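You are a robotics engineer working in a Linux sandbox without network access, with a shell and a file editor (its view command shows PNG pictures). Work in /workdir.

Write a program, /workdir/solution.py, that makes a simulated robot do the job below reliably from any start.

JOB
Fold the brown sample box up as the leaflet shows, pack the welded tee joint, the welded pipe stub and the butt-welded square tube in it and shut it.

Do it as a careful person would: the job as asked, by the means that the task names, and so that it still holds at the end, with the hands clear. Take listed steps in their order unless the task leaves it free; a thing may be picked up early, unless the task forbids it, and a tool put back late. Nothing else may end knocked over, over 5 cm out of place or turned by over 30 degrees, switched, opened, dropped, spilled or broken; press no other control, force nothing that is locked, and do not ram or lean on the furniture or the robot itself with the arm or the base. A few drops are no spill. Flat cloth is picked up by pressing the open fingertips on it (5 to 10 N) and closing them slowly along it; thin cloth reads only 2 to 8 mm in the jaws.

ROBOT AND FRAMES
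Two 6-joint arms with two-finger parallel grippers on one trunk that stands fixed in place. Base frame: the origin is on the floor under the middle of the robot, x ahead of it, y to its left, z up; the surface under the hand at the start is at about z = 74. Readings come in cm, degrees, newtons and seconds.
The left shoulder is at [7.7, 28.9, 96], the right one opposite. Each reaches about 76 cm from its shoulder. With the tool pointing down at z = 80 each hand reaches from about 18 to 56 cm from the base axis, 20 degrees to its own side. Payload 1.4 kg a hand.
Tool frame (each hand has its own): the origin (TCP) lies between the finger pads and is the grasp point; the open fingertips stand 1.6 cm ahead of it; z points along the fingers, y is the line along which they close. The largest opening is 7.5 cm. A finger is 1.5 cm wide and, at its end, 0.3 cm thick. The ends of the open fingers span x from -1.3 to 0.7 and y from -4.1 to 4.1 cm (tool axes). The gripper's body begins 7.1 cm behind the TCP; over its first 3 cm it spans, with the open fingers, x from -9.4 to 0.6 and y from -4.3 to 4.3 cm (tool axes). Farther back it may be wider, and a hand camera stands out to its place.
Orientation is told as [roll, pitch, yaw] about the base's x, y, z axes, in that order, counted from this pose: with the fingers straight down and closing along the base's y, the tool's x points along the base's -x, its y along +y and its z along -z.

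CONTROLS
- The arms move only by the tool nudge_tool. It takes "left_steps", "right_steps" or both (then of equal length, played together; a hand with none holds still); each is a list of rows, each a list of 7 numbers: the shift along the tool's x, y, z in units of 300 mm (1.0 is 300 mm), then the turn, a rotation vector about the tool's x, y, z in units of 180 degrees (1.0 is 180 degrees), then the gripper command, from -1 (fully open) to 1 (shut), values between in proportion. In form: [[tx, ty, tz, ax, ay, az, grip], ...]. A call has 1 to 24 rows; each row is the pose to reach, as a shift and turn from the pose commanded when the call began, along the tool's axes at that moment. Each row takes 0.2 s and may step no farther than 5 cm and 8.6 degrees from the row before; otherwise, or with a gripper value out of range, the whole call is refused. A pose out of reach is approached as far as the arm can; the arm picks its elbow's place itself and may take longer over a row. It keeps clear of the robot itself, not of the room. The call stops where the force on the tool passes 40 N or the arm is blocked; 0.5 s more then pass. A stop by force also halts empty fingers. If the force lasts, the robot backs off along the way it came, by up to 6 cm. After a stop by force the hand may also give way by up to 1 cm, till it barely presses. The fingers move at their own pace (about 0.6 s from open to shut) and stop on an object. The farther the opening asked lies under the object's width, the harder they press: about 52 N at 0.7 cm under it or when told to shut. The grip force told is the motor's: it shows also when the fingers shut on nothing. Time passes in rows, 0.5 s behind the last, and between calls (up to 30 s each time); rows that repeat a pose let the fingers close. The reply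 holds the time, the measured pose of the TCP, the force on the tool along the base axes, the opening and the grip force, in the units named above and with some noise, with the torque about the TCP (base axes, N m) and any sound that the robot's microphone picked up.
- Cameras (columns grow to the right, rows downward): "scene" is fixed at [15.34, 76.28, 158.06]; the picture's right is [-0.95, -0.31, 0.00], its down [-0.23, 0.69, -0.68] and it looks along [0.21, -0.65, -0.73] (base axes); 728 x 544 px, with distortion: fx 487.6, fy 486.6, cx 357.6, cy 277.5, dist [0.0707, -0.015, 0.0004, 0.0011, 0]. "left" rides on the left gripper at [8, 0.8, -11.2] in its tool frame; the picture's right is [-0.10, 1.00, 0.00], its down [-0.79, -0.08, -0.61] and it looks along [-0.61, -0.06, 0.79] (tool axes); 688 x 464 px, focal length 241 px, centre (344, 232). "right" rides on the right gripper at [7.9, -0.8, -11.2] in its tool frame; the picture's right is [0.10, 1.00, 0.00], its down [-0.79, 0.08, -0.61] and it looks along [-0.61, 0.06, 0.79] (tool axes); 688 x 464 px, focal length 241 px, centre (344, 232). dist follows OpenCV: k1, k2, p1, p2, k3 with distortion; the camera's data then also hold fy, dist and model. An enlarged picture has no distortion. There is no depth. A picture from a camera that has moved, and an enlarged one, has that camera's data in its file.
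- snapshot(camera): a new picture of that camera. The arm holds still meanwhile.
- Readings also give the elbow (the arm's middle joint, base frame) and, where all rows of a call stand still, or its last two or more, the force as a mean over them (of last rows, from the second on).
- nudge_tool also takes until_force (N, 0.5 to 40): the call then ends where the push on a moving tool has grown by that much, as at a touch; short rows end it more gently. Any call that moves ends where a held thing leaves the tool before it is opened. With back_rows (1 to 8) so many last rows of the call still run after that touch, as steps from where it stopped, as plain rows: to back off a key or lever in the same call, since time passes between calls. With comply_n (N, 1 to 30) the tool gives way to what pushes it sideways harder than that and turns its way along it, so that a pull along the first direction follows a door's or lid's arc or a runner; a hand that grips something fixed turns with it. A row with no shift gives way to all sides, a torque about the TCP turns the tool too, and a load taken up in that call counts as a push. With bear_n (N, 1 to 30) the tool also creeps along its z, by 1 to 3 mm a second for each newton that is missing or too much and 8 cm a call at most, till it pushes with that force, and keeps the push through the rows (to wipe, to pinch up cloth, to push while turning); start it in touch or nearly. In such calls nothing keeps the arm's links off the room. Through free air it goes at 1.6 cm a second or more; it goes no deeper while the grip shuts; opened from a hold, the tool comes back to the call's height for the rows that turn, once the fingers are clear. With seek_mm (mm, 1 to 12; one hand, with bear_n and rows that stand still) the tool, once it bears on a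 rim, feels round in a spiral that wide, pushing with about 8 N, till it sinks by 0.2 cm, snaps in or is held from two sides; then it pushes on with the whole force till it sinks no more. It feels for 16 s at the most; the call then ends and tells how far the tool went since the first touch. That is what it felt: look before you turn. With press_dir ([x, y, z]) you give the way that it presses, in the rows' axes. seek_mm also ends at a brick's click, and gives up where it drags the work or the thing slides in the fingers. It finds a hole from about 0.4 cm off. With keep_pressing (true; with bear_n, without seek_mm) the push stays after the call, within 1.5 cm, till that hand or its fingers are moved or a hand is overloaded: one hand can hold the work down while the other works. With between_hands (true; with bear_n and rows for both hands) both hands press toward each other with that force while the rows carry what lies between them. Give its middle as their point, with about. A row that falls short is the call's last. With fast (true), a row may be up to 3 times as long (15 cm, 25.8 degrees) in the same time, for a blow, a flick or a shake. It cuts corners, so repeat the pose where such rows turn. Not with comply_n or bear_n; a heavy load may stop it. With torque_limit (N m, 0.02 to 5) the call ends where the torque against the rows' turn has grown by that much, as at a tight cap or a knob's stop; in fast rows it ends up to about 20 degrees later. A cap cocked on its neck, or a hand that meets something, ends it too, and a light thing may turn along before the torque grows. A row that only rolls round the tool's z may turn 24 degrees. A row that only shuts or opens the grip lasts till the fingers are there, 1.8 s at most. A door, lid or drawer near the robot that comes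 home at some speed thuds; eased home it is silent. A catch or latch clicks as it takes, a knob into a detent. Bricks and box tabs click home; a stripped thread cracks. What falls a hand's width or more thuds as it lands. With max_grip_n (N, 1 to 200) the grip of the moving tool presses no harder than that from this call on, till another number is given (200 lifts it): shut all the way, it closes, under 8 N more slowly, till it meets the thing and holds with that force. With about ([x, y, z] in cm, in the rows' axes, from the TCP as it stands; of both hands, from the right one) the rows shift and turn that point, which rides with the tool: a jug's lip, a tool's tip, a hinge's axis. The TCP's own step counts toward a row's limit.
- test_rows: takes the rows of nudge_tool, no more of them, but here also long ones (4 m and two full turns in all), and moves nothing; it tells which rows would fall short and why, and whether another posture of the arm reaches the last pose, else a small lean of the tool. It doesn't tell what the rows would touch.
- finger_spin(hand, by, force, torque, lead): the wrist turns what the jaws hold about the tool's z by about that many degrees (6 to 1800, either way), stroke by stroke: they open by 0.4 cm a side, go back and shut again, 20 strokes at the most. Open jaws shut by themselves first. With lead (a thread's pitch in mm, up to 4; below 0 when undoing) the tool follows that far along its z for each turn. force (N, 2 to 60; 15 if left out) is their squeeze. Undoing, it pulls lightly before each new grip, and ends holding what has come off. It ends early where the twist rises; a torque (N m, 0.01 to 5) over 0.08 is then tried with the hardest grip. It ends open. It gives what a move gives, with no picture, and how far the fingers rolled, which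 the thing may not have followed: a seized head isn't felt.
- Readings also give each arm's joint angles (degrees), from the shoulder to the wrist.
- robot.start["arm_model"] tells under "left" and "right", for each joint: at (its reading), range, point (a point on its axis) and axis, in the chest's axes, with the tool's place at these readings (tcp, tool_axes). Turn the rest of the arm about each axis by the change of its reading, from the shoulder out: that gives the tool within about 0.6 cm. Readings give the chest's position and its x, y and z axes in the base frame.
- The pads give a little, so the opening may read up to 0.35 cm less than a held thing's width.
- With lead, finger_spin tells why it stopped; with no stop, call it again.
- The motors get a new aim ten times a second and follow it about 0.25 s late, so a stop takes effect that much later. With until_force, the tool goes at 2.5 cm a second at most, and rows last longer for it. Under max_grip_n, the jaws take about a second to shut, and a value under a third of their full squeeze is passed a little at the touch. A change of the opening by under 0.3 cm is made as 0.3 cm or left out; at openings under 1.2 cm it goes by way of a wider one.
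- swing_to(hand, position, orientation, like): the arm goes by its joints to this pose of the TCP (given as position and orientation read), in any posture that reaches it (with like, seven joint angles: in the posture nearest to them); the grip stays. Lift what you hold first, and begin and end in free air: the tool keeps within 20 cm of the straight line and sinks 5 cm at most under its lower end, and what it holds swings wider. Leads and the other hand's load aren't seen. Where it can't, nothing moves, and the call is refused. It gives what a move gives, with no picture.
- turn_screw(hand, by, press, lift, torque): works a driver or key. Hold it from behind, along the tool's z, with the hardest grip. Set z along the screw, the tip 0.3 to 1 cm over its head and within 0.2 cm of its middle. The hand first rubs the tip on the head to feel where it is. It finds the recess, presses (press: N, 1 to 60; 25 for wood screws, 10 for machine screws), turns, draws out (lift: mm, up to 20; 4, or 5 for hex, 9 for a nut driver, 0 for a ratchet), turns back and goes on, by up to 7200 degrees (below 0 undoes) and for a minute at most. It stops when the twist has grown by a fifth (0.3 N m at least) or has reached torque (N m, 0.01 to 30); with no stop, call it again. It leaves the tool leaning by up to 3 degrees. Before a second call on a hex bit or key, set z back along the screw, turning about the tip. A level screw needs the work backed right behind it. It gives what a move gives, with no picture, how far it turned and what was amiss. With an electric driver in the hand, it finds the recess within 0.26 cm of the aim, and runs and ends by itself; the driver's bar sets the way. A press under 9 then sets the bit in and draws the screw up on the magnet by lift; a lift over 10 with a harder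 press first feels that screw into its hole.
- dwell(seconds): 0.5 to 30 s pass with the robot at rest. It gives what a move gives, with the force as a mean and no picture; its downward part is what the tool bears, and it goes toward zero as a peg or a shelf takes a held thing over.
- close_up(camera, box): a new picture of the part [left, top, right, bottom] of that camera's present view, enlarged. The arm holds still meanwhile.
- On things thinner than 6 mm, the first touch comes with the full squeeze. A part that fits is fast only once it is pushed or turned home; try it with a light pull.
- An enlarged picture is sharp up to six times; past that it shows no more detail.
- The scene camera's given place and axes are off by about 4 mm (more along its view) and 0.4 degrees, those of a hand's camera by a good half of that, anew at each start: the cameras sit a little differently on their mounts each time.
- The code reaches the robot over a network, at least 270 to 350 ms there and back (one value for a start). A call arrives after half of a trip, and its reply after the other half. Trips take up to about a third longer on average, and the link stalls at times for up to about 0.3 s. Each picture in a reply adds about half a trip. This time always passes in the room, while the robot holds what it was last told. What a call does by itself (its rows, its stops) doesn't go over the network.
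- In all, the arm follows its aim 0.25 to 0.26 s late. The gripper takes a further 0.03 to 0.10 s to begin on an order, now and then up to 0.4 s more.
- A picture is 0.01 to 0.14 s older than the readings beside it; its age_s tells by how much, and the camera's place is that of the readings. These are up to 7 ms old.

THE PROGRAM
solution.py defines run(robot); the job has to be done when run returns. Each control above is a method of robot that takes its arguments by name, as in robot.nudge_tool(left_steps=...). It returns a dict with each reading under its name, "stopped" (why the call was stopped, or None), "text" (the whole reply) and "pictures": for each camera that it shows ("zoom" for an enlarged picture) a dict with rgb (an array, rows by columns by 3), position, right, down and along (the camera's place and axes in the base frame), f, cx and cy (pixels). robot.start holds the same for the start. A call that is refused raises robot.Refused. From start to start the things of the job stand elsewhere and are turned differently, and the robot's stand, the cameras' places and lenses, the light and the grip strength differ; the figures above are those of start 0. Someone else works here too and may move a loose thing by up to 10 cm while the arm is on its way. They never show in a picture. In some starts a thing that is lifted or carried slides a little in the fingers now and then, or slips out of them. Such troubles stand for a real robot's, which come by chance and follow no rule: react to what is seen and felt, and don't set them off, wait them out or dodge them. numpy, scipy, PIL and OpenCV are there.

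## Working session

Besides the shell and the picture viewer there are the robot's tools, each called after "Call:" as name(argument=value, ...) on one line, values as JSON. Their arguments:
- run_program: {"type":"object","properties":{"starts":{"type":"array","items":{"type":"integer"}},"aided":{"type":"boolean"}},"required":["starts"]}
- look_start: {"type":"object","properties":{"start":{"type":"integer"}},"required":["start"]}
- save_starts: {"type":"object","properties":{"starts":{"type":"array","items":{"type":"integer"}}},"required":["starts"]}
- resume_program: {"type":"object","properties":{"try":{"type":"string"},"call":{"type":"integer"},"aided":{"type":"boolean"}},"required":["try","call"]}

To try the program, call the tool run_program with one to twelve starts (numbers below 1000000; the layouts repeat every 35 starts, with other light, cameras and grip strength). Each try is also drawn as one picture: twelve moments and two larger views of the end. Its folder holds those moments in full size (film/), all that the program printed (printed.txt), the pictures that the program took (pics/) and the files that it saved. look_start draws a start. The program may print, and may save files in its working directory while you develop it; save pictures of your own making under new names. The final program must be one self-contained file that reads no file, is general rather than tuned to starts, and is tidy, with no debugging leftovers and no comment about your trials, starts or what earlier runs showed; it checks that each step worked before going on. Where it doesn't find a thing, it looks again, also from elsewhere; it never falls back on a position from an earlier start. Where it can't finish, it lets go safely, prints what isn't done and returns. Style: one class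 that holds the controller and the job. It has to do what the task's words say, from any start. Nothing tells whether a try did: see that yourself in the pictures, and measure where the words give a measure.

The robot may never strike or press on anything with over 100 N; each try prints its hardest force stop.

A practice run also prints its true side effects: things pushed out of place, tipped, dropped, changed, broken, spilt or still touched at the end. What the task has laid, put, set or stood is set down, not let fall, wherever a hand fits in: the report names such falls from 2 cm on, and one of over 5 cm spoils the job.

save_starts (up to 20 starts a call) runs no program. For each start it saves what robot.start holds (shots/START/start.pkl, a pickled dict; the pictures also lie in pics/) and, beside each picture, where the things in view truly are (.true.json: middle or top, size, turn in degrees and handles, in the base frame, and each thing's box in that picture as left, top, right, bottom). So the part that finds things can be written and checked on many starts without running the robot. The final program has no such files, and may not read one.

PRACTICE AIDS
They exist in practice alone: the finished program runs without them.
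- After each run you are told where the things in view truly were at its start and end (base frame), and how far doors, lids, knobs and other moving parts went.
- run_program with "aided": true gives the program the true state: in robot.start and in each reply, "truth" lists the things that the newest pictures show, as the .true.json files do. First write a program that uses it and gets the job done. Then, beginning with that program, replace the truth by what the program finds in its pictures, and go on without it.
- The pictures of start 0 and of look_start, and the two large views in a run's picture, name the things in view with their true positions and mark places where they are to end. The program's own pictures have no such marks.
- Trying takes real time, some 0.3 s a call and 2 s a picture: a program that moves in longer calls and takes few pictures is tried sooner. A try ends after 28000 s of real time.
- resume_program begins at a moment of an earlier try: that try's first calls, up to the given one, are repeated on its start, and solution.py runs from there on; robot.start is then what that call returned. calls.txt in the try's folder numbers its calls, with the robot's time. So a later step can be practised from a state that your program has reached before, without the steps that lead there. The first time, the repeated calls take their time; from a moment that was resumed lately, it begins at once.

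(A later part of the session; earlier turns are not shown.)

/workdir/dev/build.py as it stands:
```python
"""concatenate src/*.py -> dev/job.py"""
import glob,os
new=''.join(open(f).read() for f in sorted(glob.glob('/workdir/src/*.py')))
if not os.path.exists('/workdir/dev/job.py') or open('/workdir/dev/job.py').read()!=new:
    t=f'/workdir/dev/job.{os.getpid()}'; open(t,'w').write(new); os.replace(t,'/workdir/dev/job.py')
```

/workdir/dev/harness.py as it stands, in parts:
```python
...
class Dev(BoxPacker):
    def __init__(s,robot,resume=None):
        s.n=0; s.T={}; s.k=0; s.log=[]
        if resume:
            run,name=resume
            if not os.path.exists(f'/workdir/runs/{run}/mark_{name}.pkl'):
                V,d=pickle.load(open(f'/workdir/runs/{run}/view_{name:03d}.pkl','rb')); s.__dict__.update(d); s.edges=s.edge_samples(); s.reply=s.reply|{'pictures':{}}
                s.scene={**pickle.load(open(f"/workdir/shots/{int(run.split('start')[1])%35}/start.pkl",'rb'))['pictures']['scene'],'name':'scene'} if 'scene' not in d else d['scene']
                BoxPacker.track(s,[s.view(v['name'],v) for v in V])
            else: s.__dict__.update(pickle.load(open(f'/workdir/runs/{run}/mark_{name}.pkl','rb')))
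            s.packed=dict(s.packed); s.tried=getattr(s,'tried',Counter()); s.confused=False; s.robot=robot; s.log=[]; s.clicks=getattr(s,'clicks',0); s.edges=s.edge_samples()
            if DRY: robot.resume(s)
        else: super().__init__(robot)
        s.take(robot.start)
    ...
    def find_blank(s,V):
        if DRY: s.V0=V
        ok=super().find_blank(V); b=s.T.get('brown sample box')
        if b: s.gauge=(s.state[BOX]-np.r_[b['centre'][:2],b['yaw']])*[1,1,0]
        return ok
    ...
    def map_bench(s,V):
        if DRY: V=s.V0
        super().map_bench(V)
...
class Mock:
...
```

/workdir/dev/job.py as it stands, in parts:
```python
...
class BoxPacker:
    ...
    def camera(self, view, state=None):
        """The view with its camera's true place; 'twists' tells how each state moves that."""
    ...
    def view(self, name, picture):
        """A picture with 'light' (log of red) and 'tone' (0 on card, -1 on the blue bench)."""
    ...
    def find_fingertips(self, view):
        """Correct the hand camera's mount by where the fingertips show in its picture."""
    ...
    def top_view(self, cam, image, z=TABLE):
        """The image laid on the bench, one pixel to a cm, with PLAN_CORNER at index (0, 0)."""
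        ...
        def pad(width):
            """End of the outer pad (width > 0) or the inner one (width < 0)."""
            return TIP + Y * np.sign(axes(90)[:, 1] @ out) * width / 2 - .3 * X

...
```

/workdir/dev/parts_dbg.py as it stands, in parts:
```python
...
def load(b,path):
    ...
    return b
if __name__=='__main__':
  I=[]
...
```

```bash
cd /workdir && python3 - <<'E'
import pickle,glob,sys
sys.path.insert(0,'dev')
import harness
for r in sorted(glob.glob('runs/106_*')+glob.glob('runs/101_*')+glob.glob('runs/099_*')):
    f=sorted(glob.glob(r+'/view_*.pkl'))[5]
    V,d=pickle.load(open(f,'rb')); print(r,d['bench_edge'],d['bench_end'])
E
sed -n '/MARK fold up the lid flap/,$p' runs/106_start121/printed.txt | grep -v "^\[[0-9]*\] lid w" | cut -c1-210; cat src/h_lid.py
```

```text
runs/099_start102 24.0 -45.0
runs/099_start70 25.0 -55.0
runs/099_start75 29.0 -49.0
runs/099_start88 34.0 -40.0
runs/101_start36 18.0 -54.0
runs/101_start41 33.75 -45.0
runs/101_start47 16.0 -49.0
runs/101_start63 30.0 -40.0
runs/106_start107 19.0 -40.0
runs/106_start113 30.0 -40.0
runs/106_start121 26.0 -50.0
runs/106_start126 24.5 -40.0
MARK fold up the lid flap call 382 t 1019.0
[382] choose  4.49 [ 40.5   4.  -21. ]
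[387] pinched w0.22 g53 F[ 1 -2  0] T: ~FW=90 WT=89 IW=91 LF=71 LS=90 LFE=90 LBE=106 LLW=103 RS=90 RFE=90 RBE=93 RLW=88 |38.6,2.9,-15.7
[389] r w0.22 g53 F[0 0 0] [ 0.11  0.02 -0.18] 0.0 T: 
[393] slid  T: ~FW=90 WT=89 IW=91 LF=71 LS=90 LFE=90 LBE=106 LLW=103 RS=90 RFE=90 RBE=93 RLW=88 |40.1,3.9,-21.2
[393] choose  7.73 [ 40.14   3.9  -21.21]
[393] chose  left ('left lid wing', -1, -20, 55) (-1, 20, 28) 7.73
[401] held w0.00 g41 F[ 0  0 11] T: ~FW=90 WT=89 IW=91 LF=71 LS=90 LFE=90 LBE=106 LLW=103 RS=90 RFE=90 RBE=93 RLW=87 |40.2,3.9,-21.2
[406] pinched w0.22 g53 F[2 0 0] T: 
[407] up w0.22 g53 F[ 0  0 -3] T: 
[414] lifted  T: ~FW=90 WT=89 IW=91 BW=21 L=-4 LF=71 LS=90 LFE=90 LBE=106 LLW=92 RS=90 RFE=90 RBE=93 RLW=87 |40.2,3.8,-21.5
[414] choose  7.7 [ 40.19   3.83 -21.54]
[414] chose  left (0, -1, 22) (-1, -10, 28) 7.7
[423] held w0.00 g41 F[ 0  1 15] T: ~FW=90 WT=89 IW=91 BW=20 L=-3 LF=71 LS=90 LFE=90 LBE=106 LLW=92 RS=90 RFE=90 RBE=93 RLW=87 |40.2,3.9,-21.5
[432] upright w7.50 g0 F[0 1 0] T: 
[438] raised  T: ~FW=90 WT=89 IW=91 BW=39 L=-2 LF=71 LS=90 LFE=90 LBE=106 LLW=91 RS=90 RFE=90 RBE=93 RLW=87 |40.2,4.0,-21.5
MARK raise the back wall call 438 t 1167.5
[438] choose  8.78 [ 40.23   3.98 -21.5 ]
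[438] chose  right (-1, 0) None 8.78
[442] hover w7.48 g0 F[2 0 0] tee joint (0, 0, 0) [-0.16 -0.28] -0.6 0.88 T: 
[446] taken w0.44 g53 F[-1  0  0] [-0.01 -0.   -0.1 ] T: 
[453] put w0.44 g53 F[-1 -2  4] [0.07 0.07 0.12] T: ~FW=90 WT=89 IW=91 BW=38 LF=71 LS=90 LFE=90 LBE=106 LLW=91 RS=90 RFE=90 RBE=93 RLW=87 |40.2,3.9,-21.5
[456] placed  tee joint seen T: 
[456] choose  7.5 [ 40.23   3.92 -21.47]
[456] chose  right (-1, 12) None 7.5
[459] hover w7.50 g0 F[-1 -1 -1] pipe stub (90, 12, 0) [-0.28 -0.35] 0.0 0.93 T: 
[463] taken w2.90 g53 F[1 0 1] [0.15 0.03 0.14] T: 
[470] put w2.90 g53 F[ 0 -1  5] [-0.08  0.07  0.4 ] T: 
[473] placed  pipe stub seen T: 
[475] hover w7.50 g0 F[-2 -1  0] square tube (180, 22, 15) [0.94 0.28] -0.6 0.63 T: 
[479] taken w2.40 g53 F[-3 -1  1] [0.4  0.1  0.55] T: 
[484] put w2.40 g53 F[-1  0  4] [0.14 0.03 0.33] T: 
[487] placed  square tube seen T: 
[487] choose  7.5 [ 40.23   3.89 -21.47]
[487] chose  right (-1, 12) None 7.5
[489] hover w7.50 g0 F[-2  1  0] square tube (180, 12, 0) [ 0.31 -0.17] -1.2 0.88 T: 
[493] taken w2.40 g53 F[-1  0  1] [0.15 0.09 0.18] T: 
[500] put w2.40 g53 F[0 0 4] [0.02 0.16 0.37] T: ~FW=90 WT=89 IW=91 BW=37 LF=71 LS=90 LFE=90 LBE=106 LLW=91 RS=90 RFE=90 RBE=93 RLW=87 |40.2,3.9,-21.5
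[503] placed  square tube seen T: 
MARK pack the samples call 503 t 1288.8
[503] choose  7.9 [ 40.23   3.87 -21.48]
[503] chose  left (0, -1, 22) 0 7.9
[510] held w7.48 g0 F[0 0 9] T: 
[520] looked  T: ~FW=90 WT=89 IW=91 BW=92 L=21 LF=71 LS=90 LFE=90 LBE=91 LLW=91 RS=90 RFE=90 RBE=91 RLW=87 |40.0,3.6,-21.1
MARK over call 520 t 1324.9
STOPPED 529 stopped in row 5 (left hand): the held thing left the tool; the comman
shut the lid: the flap does not go in
[538] choose  7.9 [ 39.68   1.57 -22.6 ]
[538] chose  left (0, -1, 22) 0 7.9
[544] held w7.48 g0 F[1 1 8] tips [  3.8 -10.3   0.2] [ -3.7 -10.3   0.3] z[-0.    0.54 -0.84] T: ~FW=90 WT=89 IW=91 BW=35 L=22 LF=77 LS=90 LFE=90 LBE=91 LLW=91 RS=90 RFE=90 RBE=91 RLW=87 |39.7,1.6,-22.6
[554] looked  T: ~FW=90 WT=89 IW=91 BW=90 L=30 LF=77 LS=90 LFE=90 LBE=91 LLW=91 RS=90 RFE=90 RBE=91 RLW=87 |39.6,1.6,-22.6
MARK over call 554 t 1403.1
shut the lid: the flap does not go in
[571] choose  7.9 [ 39.32  -1.05 -23.67]
[571] chose  left (0, -1, 22) 0 7.9
[577] held w7.48 g0 F[2 0 8] tips [  3.7 -10.4   0.2] [ -3.8 -10.3   0.3] z[-0.    0.54 -0.84] T: ~FW=90 WT=89 IW=91 BW=36 L=26 LF=77 LS=90 LFE=90 LBE=91 LLW=91 RS=90 RFE=90 RBE=91 RLW=87 |39.3,-1.0,-23.7
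[587] looked  T: ~FW=90 WT=89 IW=91 BW=86 L=34 LF=77 LS=90 LFE=90 LBE=91 LLW=91 RS=90 RFE=90 RBE=91 RLW=87 |39.3,-1.0,-23.6
MARK over call 587 t 1480.5
shut the lid: the flap does not go in
[604] choose  7.15 [ 38.94  -4.74 -24.53]
[604] chose  left (0, -1, 22) 0 7.15
[610] held w7.48 g0 F[1 1 8] tips [  3.7 -10.3   0.2] [ -3.8 -10.3   0.3] z[-0.    0.54 -0.84] T: ~FW=90 WT=89 IW=91 BW=33 L=35 LF=71 LS=90 LFE=90 LBE=91 LLW=91 RS=90 RFE=90 RBE=90 RLW=87 |39.0,-4.7,-24.5
[620] looked  T: ~FW=90 WT=89 IW=91 BW=81 L=37 LF=82 LS=90 LFE=90 LBE=91 LLW=91 RS=90 RFE=90 RBE=91 RLW=87 |38.9,-4.7,-24.5
MARK over call 620 t 1556.8
STOPPED 629 stopped in row 3 (left hand): the held thing left the tool; the comman
shut the lid: the flap does not go in
[639] choose  3.62 [ 39.  -2. -28.]
[645] pinched w0.22 g53 F[ 1 -2  1] tips [-10.5  -0.4   3.2] [-10.3  -0.4   3.2] z[ 0.03 -0.01 -1.  ] T: ~FW=90 WT=89 IW=91 BW=43 L=28 LF=102 LS=90 LFE=90 LBE=91 LLW=91 RS=90 RFE=90 RBE=91 RLW=87 |38.1,-10.3,-2
[647] r w0.22 g53 F[ 2 -3  0] tips [-13.5   7.9   3. ] [-13.3   7.9   3. ] z[ 0.02 -0.01 -1.  ] [0.4  0.24 0.  ] 0.0 T: 
[651] slid  T: ~FW=90 WT=89 IW=91 BW=43 L=28 LF=101 LS=90 LFE=90 LBE=91 LLW=91 RS=90 RFE=90 RBE=91 RLW=87 |38.4,-2.0,-28.5
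[651] choose  7.9 [ 38.43  -2.02 -28.46]
[651] chose  left (0, -1, 22) 0 7.9
[659] held w7.48 g0 F[1 0 7] tips [  3.8 -10.3   0.2] [ -3.7 -10.3   0.3] z[-0.    0.54 -0.84] T: 
[669] looked  T: ~FW=90 WT=89 IW=91 BW=83 L=38 LF=84 LS=90 LFE=90 LBE=91 LLW=91 RS=90 RFE=90 RBE=91 RLW=87 |38.4,-2.1,-28.5
MARK over call 669 t 1679.7
shut the lid: the flap does not go in
[687] choose  7.73 [ 37.7   -6.26 -29.13]
[687] chose  left (0, -1, 22) 0 7.73
[693] held w7.48 g0 F[0 1 6] tips [  3.8 -10.5   0.2] [ -3.6 -10.4   0.3] z[ 0.    0.54 -0.84] T: ~FW=90 WT=89 IW=91 BW=42 L=27 LF=78 LS=90 LFE=90 LBE=91 LLW=91 RS=90 RFE=90 RBE=91 RLW=87 |37.7,-6.2,-29.1
[703] looked  T: ~FW=90 WT=89 IW=91 BW=82 L=39 LF=77 LS=90 LFE=90 LBE=91 LLW=91 RS=90 RFE=90 RBE=91 RLW=87 |37.7,-6.2,-29.1
MARK over call 703 t 1766.0
shut the lid: the flap does not go in
WARN call 717 gap -0.2 joint 1 plat 7.0
NOTE 717 left hand out of reach, approached as far as the arm can: row 2 (row 2: the arm would meet the other arm; short by 3.5 cm and 5.0 degrees)
[721] resync w7.46 g0 F[-1  1  0] tips [-58.9  30.3  30.1] [-62.8  24.   30.2] z[-0.26  0.15 -0.95] T: ~FW=90 WT=89 IW=91 BW=60 L=45 LF=70 LS=90 LFE=90 LBE=91 LLW=91 RS=90 RFE=90 RBE=91 RLW=87 |37.7,-6.2,-29.1
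[724] choose  3.68 [ 39.  -2. -28.]
[730] pinched w0.22 g53 F[ 0 -1  0] tips [-10.4  -0.    3.2] [-10.2  -0.    3.2] z[ 0.03  0.   -1.  ] T: ~FW=90 WT=89 IW=91 BW=45 L=28 LF=82 LS=90 LFE=90 LBE=91 LLW=91 RS=90 RFE=90 RBE=91 RLW=87 |36.7,-9.8,-29.
[732] r w0.22 g53 F[ 1 -3  0] tips [-12.6   7.5   3. ] [-12.4   7.5   3. ] z[ 0.02  0.   -1.  ] [ 0.34 -0.04  0.  ] 0.0 T: 
[736] slid  T: ~FW=90 WT=89 IW=91 BW=45 L=28 LF=82 LS=90 LFE=90 LBE=91 LLW=91 RS=90 RFE=90 RBE=91 RLW=87 |38.4,-2.1,-28.6
[736] choose  7.9 [ 38.42  -2.08 -28.6 ]
[736] chose  left (0, -1, 22) 0 7.9
[744] held w7.48 g0 F[2 0 8] tips [  3.7 -10.4   0.3] [ -3.8 -10.3   0.3] z[ 0.    0.54 -0.84] T: ~FW=90 WT=89 IW=91 BW=46 L=28 LF=82 LS=90 LFE=90 LBE=91 LLW=91 RS=90 RFE=90 RBE=91 RLW=87 |38.4,-2.1,-28.6
[754] looked  T: ~FW=90 WT=89 IW=91 BW=80 L=40 LF=82 LS=90 LFE=90 LBE=91 LLW=91 RS=90 RFE=90 RBE=91 RLW=87 |38.4,-2.1,-28.5
MARK over call 754 t 1883.8
OUT OF CALLS

    # ------------------------------------------------------------------ the back wall and the lid

    def lid_opening(self):
        return 180 - self.angle('back wall') - self.angle('lid')

    def lift_lid(self):
        """Break the back wall's crease: lift the lid by a wing, while the other hand holds the base."""
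        def states(wing, walls):
            return [self.bent({'back wall': wall, 'lid': 0, wing: 88}) for wall in walls]

        def ways():
            for (wing, su), (camera, lean), top in product((('left lid wing', -1), ('right lid wing', 1)),
                                                           ((1, 20), (1, 38), (-1, -20)), (66, 55)):
                grip = self.grip(wing, (su * 12.3, 21), (su, 0), -su * camera, lean)
                poses = [self.gripped(grip, state) for state in states(wing, (0, top / 2, top))]
                poses += [(p - 6 * R[:, 2], R) for p, R in poses[:2]]
                yield SimpleNamespace(hand=OTHER[self.front_hand()], wing=wing, grip=grip, top=top, poses=poses,
                                      stages=[poses], cost=(66 - top) / 10, tag=(wing, camera, lean, top))

        way, aid = self.choose(ways, lambda: self.ways_to_hold(self.front_hand(), 3, (15, 28)))
        hand = way.hand
        self.hold_down(aid.hand, aid.spot, aid.R, 18); self.note('held', aid.hand)
        self.pinch(hand, way.grip, {way.wing: 88})
        self.carry(hand, way.grip, states(way.wing, steps(self.angle('back wall'), way.top, 5)), 0); self.note('up', hand)
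        self.call('dwell', seconds=8)
        self.carry(hand, way.grip, states(way.wing, steps(way.top, 24, 5)), 0)
        self.let_go(hand, 5, 6)
        self.lift_off(aid.hand, 7)
        self.moved(.5, {'back wall': (20, 10), 'lid': (0, 6), way.wing: (88, 6)})
        self.look(hand); self.note('lifted')

    def raise_back(self):
        """Push the lid upright from behind, while the other hand holds the base."""
        wall, lid = self.angle('back wall'), self.angle('lid')
        if wall < 10:
            return self.lift_lid()
        back = [(89, lid, 3, 0, 90, OPEN, 0, 0), (55, lid, 3, .5, 90, OPEN, 0, 0),
                (42, lid, -1, 1.5, 88, OPEN, 0, 0), (42, lid, -6.5, 1.5, 84, OPEN, 0, 0)]
        way, aid = self.choose(lambda: self.ways_astride_lid(self.push_corners(), back),
                               lambda: self.ways_to_hold(self.front_hand(), 1, (15, 28)))
        self.hold_down(aid.hand, aid.spot, aid.R, 16); self.note('held', aid.hand)
        self.push_lid(way.hand, way.place)
        self.call('dwell', seconds=8); self.note('upright', way.hand)
        self.follow_lid(way.hand, way.place, back)
        self.lift_off(aid.hand, 7)
        self.moved(.5, {'back wall': (44, 12), 'lid': (lid, 8)})
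        self.look(way.hand); self.note('raised')

    def ways_astride_lid(self, helped, alone):
        """Places for the hand on the lid's end; the other hand helps on the first part of its way."""
        for place in product((-3, 0, 3), (-1, 1), (0, 22)):
            helped_poses, lone_poses = (self.poses(self.lid_path(place, leg)) for leg in (helped, alone))
            yield SimpleNamespace(hand=OTHER[self.front_hand()], place=place, cost=abs(place[0]) / 6 + place[2] / 20,
                                  poses=helped_poses + lone_poses, stages=[helped_poses[::-3]], width=OPEN, tag=place)

    def lid_path(self, place, corners):
        """Rows (place, tool axes, point of the tool, opening, push) for a hand astride the lid's end.

        A corner of the way holds the angles of wall and lid, the outer fingertip's distance from the lid's
        end and from its face, the tool's angle, the opening, and the push on the lid and towards its hinge.
        """
        crease, path = self.flap('back wall', *place[:2]), []
        for wall, lid, below, away, tool, width, push, draw in through(*corners, size=5):
            end = crease.hinge + 5.31 * crease.way(wall) + 16.32 * crease.way(wall + lid)
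            down, normal = (crease.way(max(wall + lid, tool) + turn) for turn in (180, -90))
            path.append((end + below * down + (CARD / 2 + away) * normal, crease.axes(tool, place[2]),
                         crease.pad(width), width, draw * down - push * normal))
        return path

    def push_corners(self):
        """The way that gets a finger behind the lid's end and stands the lid up."""
        wall, lid = self.angle('back wall'), self.angle('lid')
        tool, push = np.interp(wall + lid, [15, 40], [72, 90]), np.interp(wall + lid, [20, 45], [3.5, 0])
        away = np.interp(wall + lid, [100, 140], [1.5, 6])
        return [(wall, lid, away / .6 - 6.5, away, tool, OPEN, 0, 0), (wall, lid, 2.5, 1.5, tool, OPEN, 0, 0),
                (wall, lid, 2.5, 0, tool, OPEN, push, 0),
                (np.clip(110 - lid, min(wall, 89), 89), max(lid, 0), 2.7, 0, 90, OPEN, 1.5, 0)]

    def pinch_corners(self):
        """The way that pinches the flap; a lid that has been bent before does not need its wall upright."""
        bent = np.clip(self.angle('lid') - PINCH[0][1], 0, 30)
        return [(wall - bent, lid + bent, *rest) for wall, lid, *rest in PINCH]

    def follow_lid(self, hand, place, corners):
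        for a, b in zip(corners, corners[1:]):
            self.move({hand: self.commands(hand, self.lid_path(place, [a, b]))}, step=1.5, max_grip_n=12); self.note('lid', hand)

    def push_lid(self, hand, place):
        """Look from above the lid's end, and push the lid upright. Returns the last corner of that way."""
        self.approach(hand, self.commands(hand, self.lid_path(place, self.push_corners()))[0][:2], OPEN)
        corners = self.push_corners()
        self.follow_lid(hand, place, corners)
        return corners[-1]

    def ways_to_block(self):
        """Open fingers that stand on the bench before the box, so that it cannot slide."""
        base = self.frames()[0][0]
        R = tool_axes(base @ vec(0, tan(33), -1), -base @ Y)
        for u in (-2, 0, 2):
            poses = [(self.on('base', u, v, height), R) for v, height in ((-10.7, 0), (-10.7, 8), (-20, 4))]
            yield SimpleNamespace(hand=self.front_hand(), spot=(u, -10.7, -CARD / 2), R=R, poses=poses,
                                  stages=[poses[:1]], cost=abs(u) / 4, width=OPEN, tag=u)

    def tuck_flap(self):
        """Pinch the flap towards the lid and lower both, so that it enters the box. Returns hand and place."""
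        def ways():
            return self.ways_astride_lid(self.push_corners() + self.pinch_corners()[:2], LOWER + PRESS)

        way, aid = self.choose(ways, self.ways_to_block) if self.lid_opening() > 60 else (self.choose(ways), None)
        hand, place = way.hand, way.place
        if aid:
            self.hold_down(aid.hand, aid.spot, aid.R, 10, OPEN); self.note('held', aid.hand)
        self.tips = True
        corner = self.push_lid(hand, place)
        pinch = self.pinch_corners()
        self.follow_lid(hand, place, [corner, pinch[0]])
        self.moved(.7, {'back wall': (pinch[0][0], 6), 'lid': (pinch[0][1], 8), **self.pair('back ear', (91, 2))})
        self.look(hand); self.note('looked'); self.mark('over')
        self.follow_lid(hand, place, pinch)
        if aid:
            self.move({aid.hand: [self.shifted(aid.hand, .5 * Z), self.aim(aid.hand, *aid.poses[2], PAD)]}, step=2)
            self.park(aid.hand)
        self.follow_lid(hand, place, [pinch[-1], *LOWER])
        tip = self.point(hand, self.flap('back wall', *place[:2]).pad(-self.width(hand)))
        if self.in_box_axes(tip[:2])[1] < -7.9 or tip[2] > TABLE + 7.3:
            self.moved(1, {'back wall': (60, 15), 'lid': (45, 15), 'lid flap': (70, 15)})
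            raise Trouble('the flap does not go in')
        self.follow_lid(hand, place, [LOWER[-1], PRESS[0]])
        return hand, place

    def shut_lid(self):
        """Swing the lid over, tuck its flap in, and hold it down until its creases have set."""
        if self.lid_opening() > 15:
            hand, place = self.tuck_flap()
        else:
            way = self.choose(lambda: self.ways_astride_lid(self.push_corners(), PRESS))
            hand, place = way.hand, way.place
            self.follow_lid(hand, place, [self.push_lid(hand, place), PRESS[0]])
        self.follow_lid(hand, place, PRESS)
        self.call('dwell', seconds=25)
        self.lift_off(hand, 8)
        self.call('dwell', seconds=10)
        self.moved(1, {'back wall': (88, 15), 'lid': (90, 20), 'lid flap': (88, 1), **self.pair('lid wing', (88, 1))})
        self.look(hand); self.note('end')
```

View /workdir/runs/106_start121/film.png

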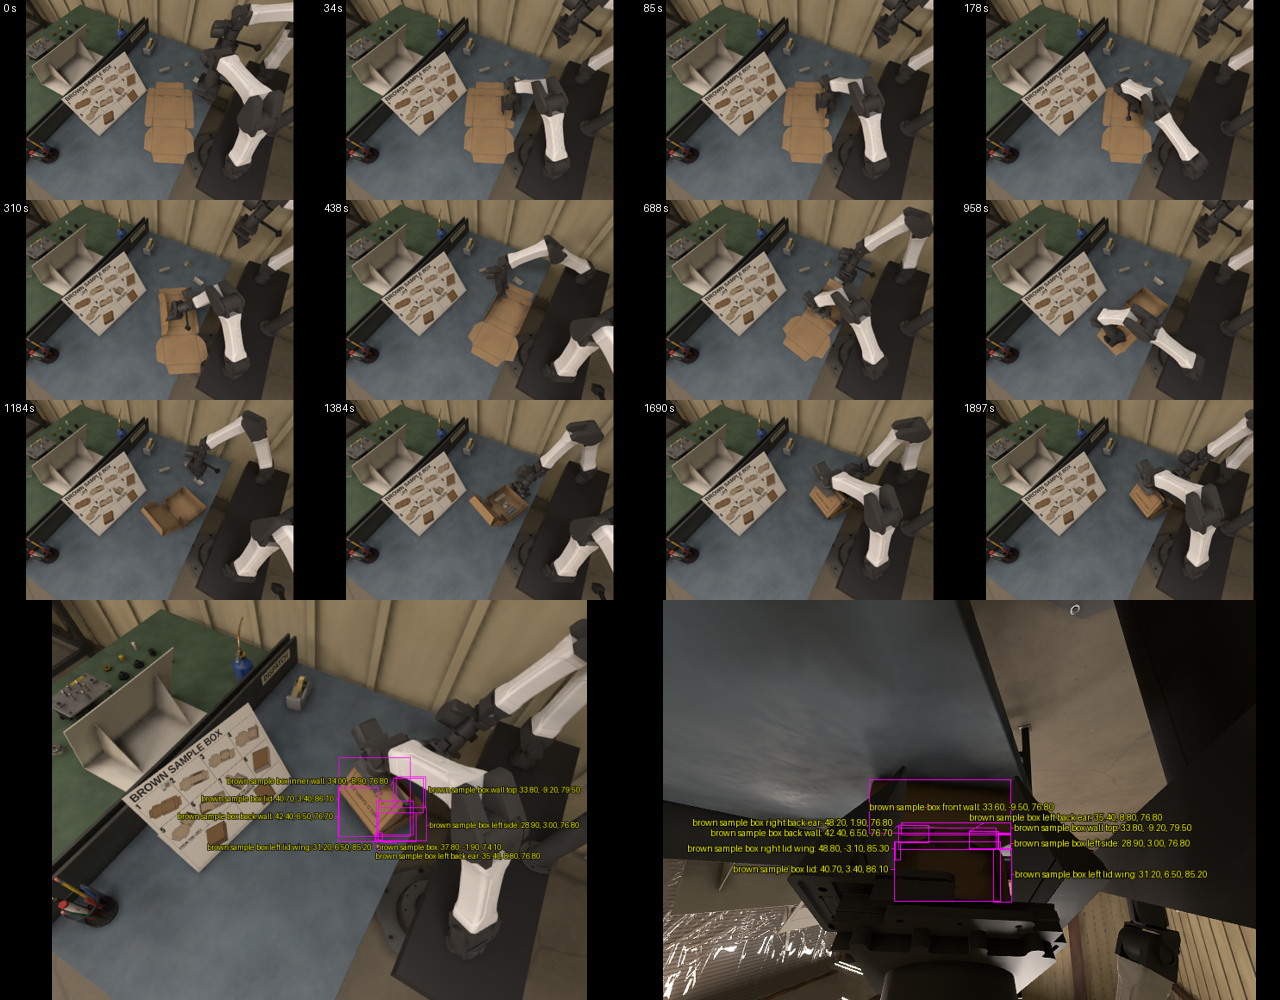

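```bash
cd /workdir && sed -n '/MARK roll the front wall/,/MARK fold up the lid flap/p' runs/106_start121/printed.txt | cut -c1-190; sed -n '/MARK over call 520/,/not go in/p' runs/106_start121/printed.txt | head -16 | cut -c1-170; for r in 107 113 126; do sed -n '/MARK roll the front wall/,/MARK fold up the lid flap/p' runs/106_start$r/printed.txt | grep -E "chose|top w|swung|over w|pressed" | cut -c1-170; done
```

```text
MARK roll the front wall call 276 t 750.1
[276] choose  7.72 [37.79  3.68 -7.25]
[276] chose  left ('right lid wing', -1.5, 1, 146) None 7.72
[286] closed w5.21 g10 F[ 6 -1 19] T: 
[287] rolled w4.14 g0 F[ 2  0 10] T: 
[290] broken  T: ~FW=90 WT=89 IW=91 LS=89 LFE=90 LBE=106 RS=90 RFE=90 RBE=94 RLW=8 |37.7,3.7,-7.1
[295] closed w5.08 g10 F[ 5  0 18] T: 
[296] rolled w3.89 g0 F[ 2  1 11] T: 
[299] broken  T: ~FW=90 WT=89 IW=91 LS=89 LFE=90 LBE=106 RS=90 RFE=90 RBE=94 RLW=13 |37.6,3.6,-6.6
[304] grabbed w0.22 g54 F[1 0 6] 1.11 T: 
[306] top w0.20 g53 F[0 0 2] T: 
[311] swung  T: ~FW=90 WT=89 IW=91 LS=90 LFE=90 LBE=106 RS=90 RFE=90 RBE=94 RLW=91 |37.4,3.4,-7.5
[311] choose  2.63 [ 39.   4. -14.]
[317] pinched w0.22 g53 F[-1  1  1] T: ~FW=90 WT=89 IW=91 LS=90 LFE=90 LBE=106 RS=90 RFE=90 RBE=94 RLW=90 |37.4,3.4,-7.5
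[319] r w0.22 g53 F[ 0 -2  0] [ 0.22  0.12 -0.13] 0.0 T: 
[323] slid  T: ~FW=90 WT=89 IW=91 LS=90 LFE=90 LBE=106 RS=90 RFE=90 RBE=93 RLW=90 |38.5,3.8,-14.3
[323] choose  5.9 [ 38.54   3.82 -14.33]
[323] chose  left ('left lid wing', -1.5, -1, 120) None 5.9
[332] closed w5.24 g9 F[-7  2 21] T: 
[333] rolled w4.20 g0 F[-7  1 10] T: 
[336] broken  T: ~FW=90 WT=89 IW=91 LS=90 LFE=90 LBE=106 LLW=18 RS=90 RFE=90 RBE=93 RLW=90 |38.7,3.7,-15.3
[341] grabbed w0.20 g53 F[0 1 2] 1.48 T: 
[343] top w0.20 g52 F[-2  1  3] T: 
[348] swung  T: ~FW=90 WT=89 IW=91 LS=90 LFE=90 LBE=106 LLW=64 RS=90 RFE=90 RBE=93 RLW=89 |39.1,3.4,-15.2
[355] over w1.34 g0 F[-2  2 18] T: 
[358] pressed  T: ~FW=90 WT=89 IW=91 LS=90 LFE=90 LBE=106 LLW=104 RS=90 RFE=90 RBE=93 RLW=89 |39.1,3.4,-15.2
MARK fold up the lid wings call 358 t 962.2
[358] choose  9.0 [ 39.05   3.42 -15.2 ]
[358] chose  left ('lid flap', 0, -1, 130) None 9.0
[366] closed w5.57 g14 F[ 3  6 21] T: ~FW=90 WT=89 IW=91 LS=90 LFE=90 LBE=106 LLW=103 RS=90 RFE=90 RBE=93 RLW=89 |39.1,3.4,-15.2
[367] rolled w4.14 g0 F[ 4  2 10] T: 
[370] broken  T: ~FW=90 WT=89 IW=91 LF=12 LS=90 LFE=90 LBE=106 LLW=103 RS=90 RFE=90 RBE=93 RLW=89 |39.0,3.0,-15.3
[375] grabbed w0.44 g11 F[2 2 4] 1.13 T: 
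[377] top w0.33 g6 F[0 1 2] T: 
[382] swung  T: ~FW=90 WT=89 IW=91 LF=72 LS=90 LFE=90 LBE=106 LLW=103 RS=90 RFE=90 RBE=93 RLW=89 |38.6,2.9,-15.7
MARK fold up the lid flap call 382 t 1019.0
MARK over call 520 t 1324.9
[521] lid w7.50 g0 F[1 0 0] tips [-0.4 -2.5 23. ] [-0.4  3.2 18.2] z[ 0.36 -0.6  -0.71] T: 
[522] lid w7.19 g0 F[-1  0  2] tips [-0.5 -1.5 21.1] [-0.6  3.9 16.4] z[ 0.36 -0.61 -0.7 ] T: 
[523] lid w6.60 g0 F[-3  0  0] tips [-0.6 -1.1 20. ] [-0.7  4.1 16. ] z[ 0.35 -0.57 -0.75] T: 
[524] lid w6.03 g0 F[-5  2  0] tips [-0.7 -1.1 19.1] [-0.8  4.  15.8] z[ 0.34 -0.51 -0.79] T: 
[525] lid w5.17 g1 F[0 0 1] tips [-0.7 -0.7 18.3] [-0.8  3.8 15.9] z[ 0.34 -0.44 -0.83] T: 
[526] lid w3.98 g6 F[ 2 -1  3] tips [-0.8  0.  17.6] [-0.8  3.7 16. ] z[ 0.34 -0.37 -0.86] T: 
STOPPED 529 stopped in row 5 (left hand): the held thing left the tool; the comman
[530] lid w3.92 g3 F[-3  4  7] tips [-0.6 -2.6 14.6] [-0.6  1.4 14.7] z[ 0.36  0.02 -0.93] T: 
[531] lid w3.96 g6 F[-5  8 11] tips [-0.3 -2.  12.3] [-0.3  1.7 13.9] z[ 0.39  0.37 -0.84] T: 
[532] lid w4.00 g7 F[-2 10 15] tips [ 0.5 -2.4 10.2] [ 0.5  0.6 12.9] z[ 0.41  0.61 -0.68] T: 
shut the lid: the flap does not go in
[286] chose  left ('left lid wing', 1.5, -1, 120) None 6.02
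[320] chose  left ('left lid wing', -1.5, -1, 120) None 5.4
[332] top w0.21 g52 F[-2  0  2] T: 
[337] swung  T: ~FW=90 WT=89 IW=91 LS=90 LFE=90 LBE=95 LLW=64 RS=89 RFE=90 RBE=94 |40.9,19.1,-15.7
[344] over w1.40 g0 F[-3  0 19] T: 
[347] pressed  T: ~FW=90 WT=89 IW=91 LS=90 LFE=90 LBE=95 LLW=102 RS=89 RFE=90 RBE=94 |40.9,19.1,-15.6
[358] chose  left ('right lid wing', 1.5, 1, 146) None 7.67
[395] top w0.24 g18 F[ 0 -1  5] T: 
[400] swung  T: ~FW=90 WT=89 IW=91 LS=90 LFE=90 LBE=95 LLW=102 RS=90 RFE=90 RBE=94 RLW=86 |40.5,19.3,-5.6
[400] chose  left ('lid flap', 0, -1, 130) None 9.0
[419] top w0.28 g6 F[0 0 2] T: 
[424] swung  T: ~FW=90 WT=89 IW=91 LF=76 LS=90 LFE=90 LBE=95 LLW=102 RS=90 RFE=90 RBE=94 RLW=86 |40.7,18.9,-5.3
[321] chose  left ('right lid wing', 1.5, -1, 146) None 7.67
[352] top w0.18 g55 F[-1  0  5] T: 
[357] swung  T: ~FW=90 WT=89 IW=91 LS=90 LFE=90 LBE=94 RS=89 RFE=90 RBE=95 RLW=85 |39.3,13.4,-13.4
[369] chose  left ('left lid wing', -1.5, 1, 120) None 5.02
[389] top w0.22 g22 F[-2  0  2] T: 
[394] swung  T: ~FW=90 WT=89 IW=91 LS=90 LFE=90 LBE=94 LLW=63 RS=89 RFE=90 RBE=95 RLW=85 |43.1,12.9,-14.3
[401] over w1.30 g0 F[-4 -1 19] T: 
[404] pressed  T: ~FW=90 WT=89 IW=91 LS=90 LFE=90 LBE=94 LLW=105 RS=89 RFE=90 RBE=95 RLW=85 |43.1,12.9,-14.2
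[404] chose  left ('lid flap', 3, -1, 130) None 8.7
[423] top w0.18 g55 F[0 0 3] T: 
[428] swung  T: ~FW=90 WT=89 IW=91 LF=76 LS=90 LFE=90 LBE=94 LLW=104 RS=89 RFE=90 RBE=95 RLW=85 |43.0,12.3,-14.5
[264] chose  left ('right lid wing', -1.5, -1, 146) None 5.17
[296] top w0.24 g13 F[-1  0  4] T: 
[301] swung  T: ~FW=90 WT=89 IW=91 LS=89 LFE=90 LBE=93 RS=89 RFE=90 RBE=95 RLW=86 |37.9,16.4,-20.9
[301] chose  left ('left lid wing', 1.5, -1, 120) None 5.05
[321] top w0.24 g18 F[-4  1  1] T: 
[326] swung  T: ~FW=90 WT=89 IW=91 LS=90 LFE=90 LBE=93 LLW=63 RS=89 RFE=90 RBE=95 RLW=85 |38.5,16.1,-21.8
[333] over w1.32 g0 F[-2  2 20] T: 
[336] pressed  T: ~FW=90 WT=89 IW=91 LS=90 LFE=90 LBE=93 LLW=102 RS=89 RFE=90 RBE=95 RLW=85 |38.5,16.1,-21.9
[336] chose  left ('lid flap', 3, -1, 130) None 8.57
[355] top w0.24 g14 F[1 1 1] T: 
[360] swung  T: ~FW=90 WT=89 IW=91 LF=76 LS=90 LFE=90 LBE=93 LLW=102 RS=89 RFE=90 RBE=95 RLW=85 |38.1,15.2,-22.3
```

```bash
cd /workdir && ls runs/106_start121/ov_* | sed 's/.*ov_//' | tr '\n' ' '; cat dev/replay.py; sed -n '/def track/,/def search/p' src/c_see.py src/d_find.py | head -120
```

```text
011.png 020.png 029.png 041.png 051.png 060.png 063.png 071.png 074.png 083.png 096.png 102.png 114.png 119.png 129.png 134.png 142.png 147.png 157.png 162.png 172.png 177.png 185.png 189.png 199.png 204.png 213.png 222.png 227.png 233.png 243.png 264.png 276.png 281.png 290.png 299.png 311.png 315.png 323.png 327.png 336.png 348.png 358.png 361.png 370.png 382.png 385.png 393.png 398.png 404.png 414.png 420.png 427.png 438.png 449.png 466.png 496.png 507.png 514.png 520.png 538.png 541.png 548.png 554.png 571.png 574.png 581.png 587.png 604.png 607.png 614.png 620.png 638.png 639.png 643.png 651.png 656.png 663.png 669.png 686.png 687.png 690.png 697.png 703.png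 724.png 728.png 736.png 741.png 748.png 754.png """replay saved looks: python3 dev/replay.py RUN [N...]"""
import sys,glob; sys.path.insert(0,'/workdir/dev')
from harness import *
run=sys.argv[1]; fs=sorted(glob.glob(f'/workdir/runs/{run}*/view_*.pkl'))
if sys.argv[2:]: fs=[f for f in fs if int(f[-7:-4]) in map(int,sys.argv[2:])]
ims=[]
for f in fs:
    V,d=pickle.load(open(f,'rb')); b=Dev.__new__(Dev); b.__dict__.update(d); b.edges=b.edge_samples()
    V=[b.view(v['name'],v) for v in V]; t=time.process_time(); m=BoxPacker.track(b,V); t=time.process_time()-t; e,a=b.errors()
    print(f[-7:-4],list(map(int,m)),f'{t:.1f}s',np.round(e,1),*[f'{SHORT[n]}{x:+.0f}' for n,x in a.items() if abs(x)>2.5])
    ims.append(np.hstack([cv2.resize(i,(i.shape[1]*464//i.shape[0],464)) for i in (b.overlay(v,f[-7:-4]) for v in V)]))
w=max(x.shape[1] for x in ims[-3:]); cv2.imwrite('/tmp/a.png',np.vstack([np.pad(x,((0,0),(0,w-x.shape[1]),(0,0))) for x in ims[-3:]]))
    def track(self, views):
        """Bring the model up to date: first the box's place, then each crease that has moved."""
        spread = {name: np.sqrt(self.covariance[i, i]) for name, i in CREASE.items()}
        doubtful = [name for name in CREASE if spread[name] > 3.5]

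        def carried(names):
            return self.carried_by[self.edges[:, 0].astype(int)][:, np.isin(NAMES[1:], names)].any(1)

        renewed = carried(doubtful)
        matches = [self.absorb(view, self.edges[~renewed]) for view in views]
        cams = [self.camera(view) for view in views]
        for name in CREASE:
            group = {other: spread[other] for other in doubtful if name in (other, PANELS[other][0])}
            group = group if name in group and len(group) < 3 else {name: spread[name]} if name in group else {}
            doubtful = [other for other in doubtful if other not in group]
            own = carried([name]) & ~carried(doubtful)
            suspect = (self.angle(name) > 10 and .05 < spread[name] <= 3.5 and sum(matches) > 50
                       and self.support(cams, self.state, self.edges[own]) < 0)
            if group or suspect:
                angles, shown = self.scan(cams, group or {name: 12}, self.edges[own])
                if group or shown > 5:
                    self.expect([CREASE[other] for other in group or [name]], 3, angles)
                    renewed |= own
        return [count + self.absorb(view, self.edges[renewed]) for count, view in zip(matches, views)]

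    def look(self, hand):
        """See where the box and its flaps are, and where the hand is beside them."""
        self.covariance[ARM[hand][:9], ARM[hand][:9]] += np.square([.05] * 3 + [.2] * 3 + [.08] * 3)
        views = [self.close_up(self.corners()), self.snapshot(hand)]
        before = self.state.copy(), self.covariance.copy()
        if sum(self.track(views)) < 50:
            self.state, self.covariance = (part.copy() for part in before)
            views = [self.snapshot('scene'), views[1]]
            self.search(views, 45)
            if sum(self.track(views)) < 50:
                self.state, self.covariance = before
                raise Trouble('the box is not seen')


    def approach(self, hand, goal, width=None, floor=6):
        """Travel to a command near the box and look again before touching it."""
        self.travel(hand, goal, width, floor)
        before = self.state[BOX]
        self.look(hand)
        if np.linalg.norm((self.state[BOX] - before) * [1, 1, .3]) > 3:
            raise Trouble('the box is not where it was')
```

```bash
cd /workdir && python3 - <<'E'
import cv2,numpy as np
ims=[cv2.imread(f'runs/106_start121/ov_{n}.png') for n in ('311','507','520')]
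w=max(i.shape[1] for i in ims)
cv2.imwrite('/tmp/a.png',np.vstack([np.pad(x,((0,0),(0,w-x.shape[1]),(0,0))) for x in ims]))
E
sed -n '/def scan/,/def track/p' src/c_see.py src/d_find.py | head -70; sed -n '/def absorb/,/^    def [a-z_]*(self/p' src/c_see.py src/d_find.py | head -70
```

```text
    def scan(self, cams, spreads, samples):
        """Try some creases at all the angles that they may have. Returns the best, and how well they show."""
        expected, spread = vec(*map(self.angle, spreads)), vec(*spreads.values())
        least = -45 if all('ear' in name for name in spreads) else -6
        grid = np.stack(np.meshgrid(*[np.arange(max(least, a - 3 * s), min(150, a + 3 * s), 1 + len(spreads))
                                      for a, s in zip(expected, spread)]), -1)
        scores = np.apply_along_axis(
            lambda angles: self.support(cams, self.bent(dict(zip(spreads, angles))), samples), -1, grid)
        scores = gaussian_filter(scores, .7) - 1.5 * (((grid - expected) / spread) ** 2).sum(-1)
        return grid[np.unravel_index(scores.argmax(), scores.shape)], scores.max()

    def track(self, views):
    def absorb(self, view, samples):
        """Fit the model to a picture, and keep the result if the picture bears it out."""
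        state, covariance, matches, tries = self.fit(view, self.state, self.covariance, samples)
        good = matches >= max(6, .5 * tries)
        if good:
            self.state, self.covariance = state, covariance
        return matches * good

    def find_blank(self, views):
```

View /tmp/a.png

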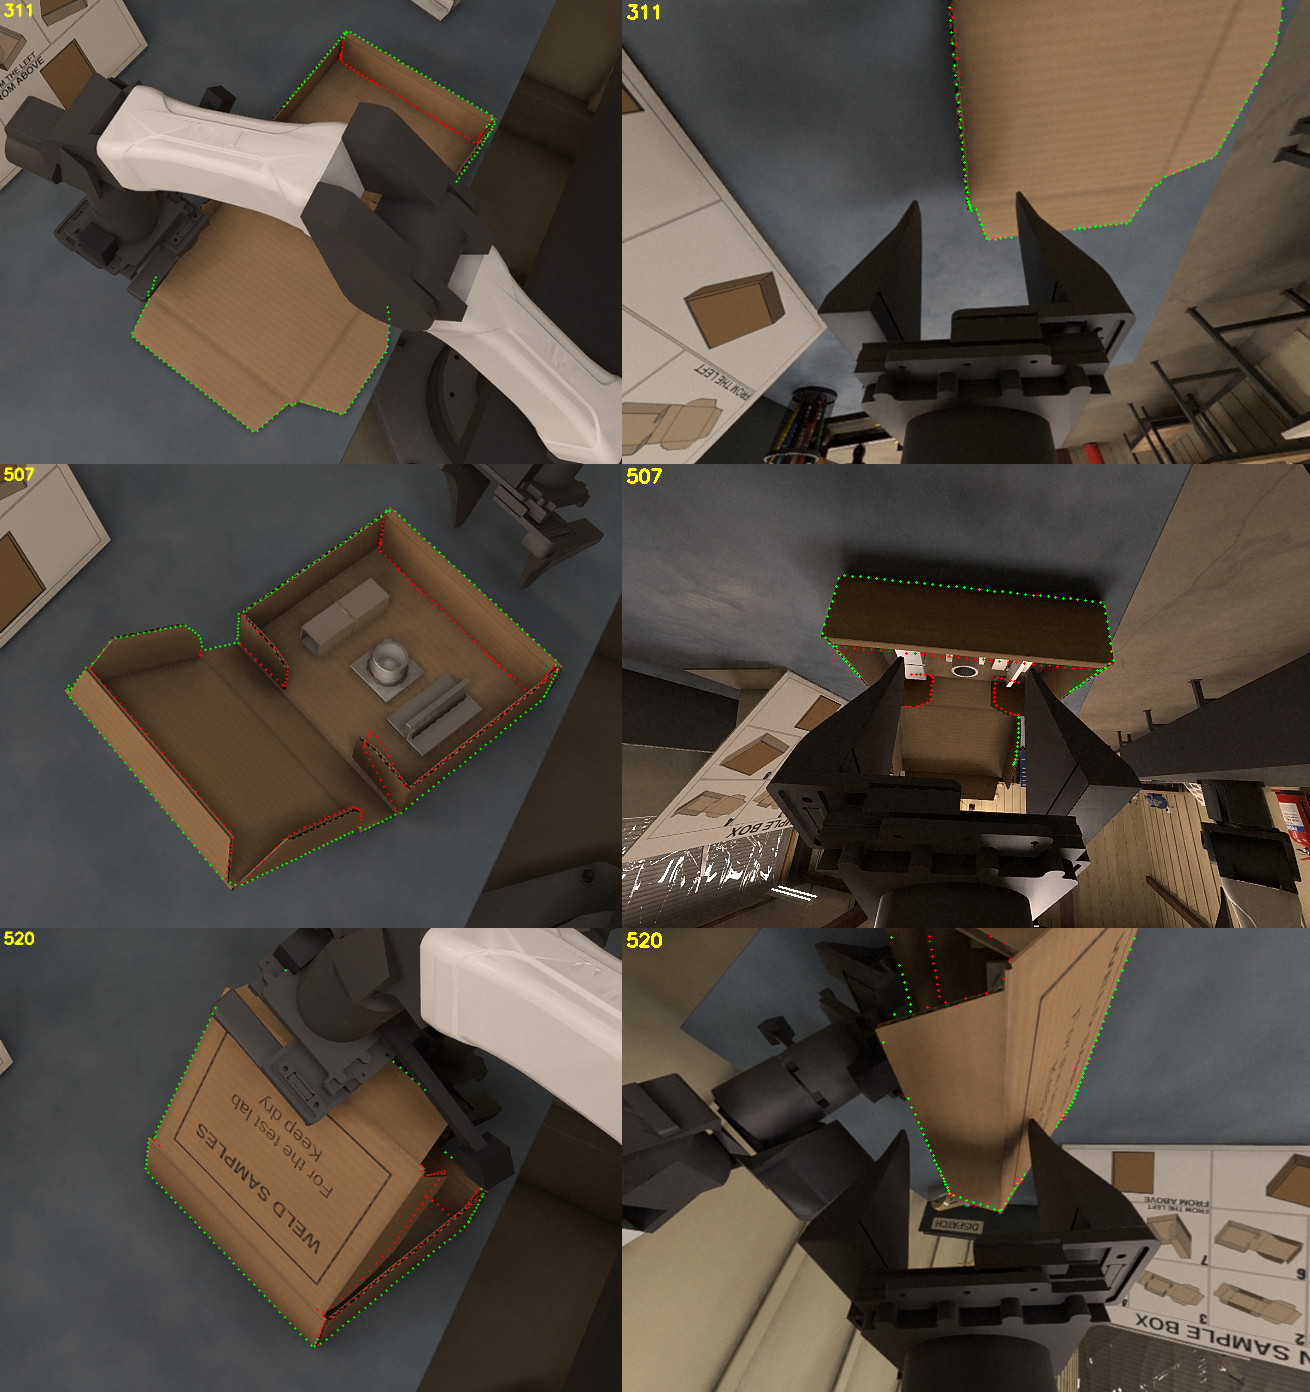

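```bash
cd /workdir && ls runs/106_start126/pics | head -14; cat > /tmp/edge.py <<'E'
import os,sys; os.environ['DRY']='1'; sys.path.insert(0,'/workdir/dev')
from harness import *
import harness
from multiprocessing import Pool
def one(n):
    b=Dev(Mock(n)); V=[b.view(k,b.robot.start['pictures'][k]) for k in ('scene','left','right')]
    for v in V[1:]: b.find_fingertips(v)
    b.find_blank(V); b.map_bench(V)
    x=5+np.arange(80); out=[]; ims=[]
    for cam in map(b.camera,V):
        blue=(cam['tone']<-.72)&(cam['light']<np.median(cam['light'][cam['tone']<-.85])+.7)
        m=cv2.morphologyEx(np.uint8(b.top_view(cam,np.float32(blue&(cam['clear']>0)))>.5),cv2.MORPH_OPEN,np.ones((3,3)))>0
        e=[x[m[:,j]].min() for j in np.flatnonzero(m.sum(0)>8)]
        out.append(np.percentile(e,[5,15,25,40]).astype(int)); ims.append(m)
    top=np.stack([b.top_view(b.camera(V[0]),np.float32(V[0]['rgb'][...,c])) for c in range(3)],-1)
    top=np.uint8(top); top[int(b.bench_edge-5),::4]=(255,0,0)
    im=np.hstack([top[...,::-1],np.uint8(np.stack(ims,-1))*255])
    return n,b.bench_edge,out,im
if __name__=='__main__':
    R=Pool(2).map(one,range(35))
    for n,e,o,_ in R: print(n,e,*o)
    I=[cv2.putText(cv2.resize(r[3],None,fx=1.5,fy=1.5,interpolation=0),str(r[0]),(2,14),0,.5,(0,255,255),1) for r in R]; I.append(I[0]*0)
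    cv2.imwrite('/tmp/a.png',np.vstack([np.hstack(I[i:i+4]) for i in range(0,36,4)]))
E
time python3 /tmp/edge.py
```

```text
000_left.json
000_left.png
000_right.json
000_right.png
000_scene.json
000_scene.png
006_scene.json
006_scene.png
007_left.json
007_left.png
008_right.json
008_right.png
009_zoom.json
009_zoom.png
0 25.0 [ 5 16 25 25] [25 25 25 26] [25 25 25 25]
1 19.0 [21 21 41 47] [21 21 22 30] [21 22 23 25]
2 20.0 [20 20 21 23] [23 24 26 31] [21 21 21 23]
3 21.0 [21 21 21 21] [23 24 25 28] [21 21 21 21]
4 26.0 [5 5 6 9] [26 26 28 35] [26 26 26 26]
5 30.0 [ 5 30 30 30] [30 30 31 31] [31 31 31 31]
6 34.0 [ 5 36 36 47] [35 35 35 35] [35 35 35 35]
7 24.0 [25 25 25 25] [25 25 25 25] [24 24 24 25]
8 30.0 [30 30 30 30] [30 30 30 30] [30 30 30 30]
9 16.0 [ 5 15 17 18] [17 18 22 28] [15 16 16 16]
10 30.0 [ 8 31 31 31] [30 30 31 31] [31 31 31 31]
11 15.0 [ 7 16 16 17] [20 24 29 31] [15 16 17 18]
12 15.0 [15 15 15 15] [16 16 16 16] [19 21 22 24]
13 31.0 [ 5 31 31 31] [31 31 31 32] [31 31 31 31]
14 25.0 [25 25 25 25] [25 25 27 29] [25 25 25 25]
15 25.0 [10 25 29 38] [26 26 26 35] [25 25 26 26]
16 24.0 [18 25 25 33] [24 25 25 25] [24 24 25 25]
17 17.0 [15 15 19 21] [22 23 26 32] [21 22 23 24]
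18 35.0 [35 35 35 35] [35 35 35 35] [35 35 35 35]
19 16.0 [15 16 16 16] [16 16 16 17] [27 27 28 29]
20 30.0 [ 5 30 30 30] [30 30 31 31] [30 30 30 30]
21 30.0 [31 31 31 31] [31 31 31 33] [31 31 31 31]
22 30.0 [30 30 30 30] [30 30 30 30] [30 30 30 30]
23 31.0 [31 31 31 31] [31 31 31 31] [31 31 31 31]
24 20.0 [21 21 21 21] [21 21 21 28] [21 21 21 21]
25 18.0 [ 5 20 20 20] [20 20 30 36] [20 20 21 23]
26 20.0 [ 6 20 20 21] [20 20 24 31] [20 20 20 20]
27 20.0 [ 5 20 20 20] [20 20 20 20] [24 25 26 27]
28 30.0 [ 5 30 30 31] [30 30 30 30] [12 13 30 30]
29 24.0 [ 5 11 26 26] [26 26 26 26] [26 26 26 26]
30 30.0 [30 30 30 30] [30 30 30 30] [30 30 30 30]
31 30.0 [ 5 30 30 30] [30 30 30 31] [12 13 30 30]
32 25.0 [25 25 25 25] [25 25 25 25] [25 25 25 25]
33 24.0 [ 5 25 25 25] [25 25 27 29] [24 24 24 24]
34 20.75 [21 21 21 21] [21 21 21 33] [21 21 21 21]
real	0m18.406s
user	0m34.059s
sys	0m0.212s
```

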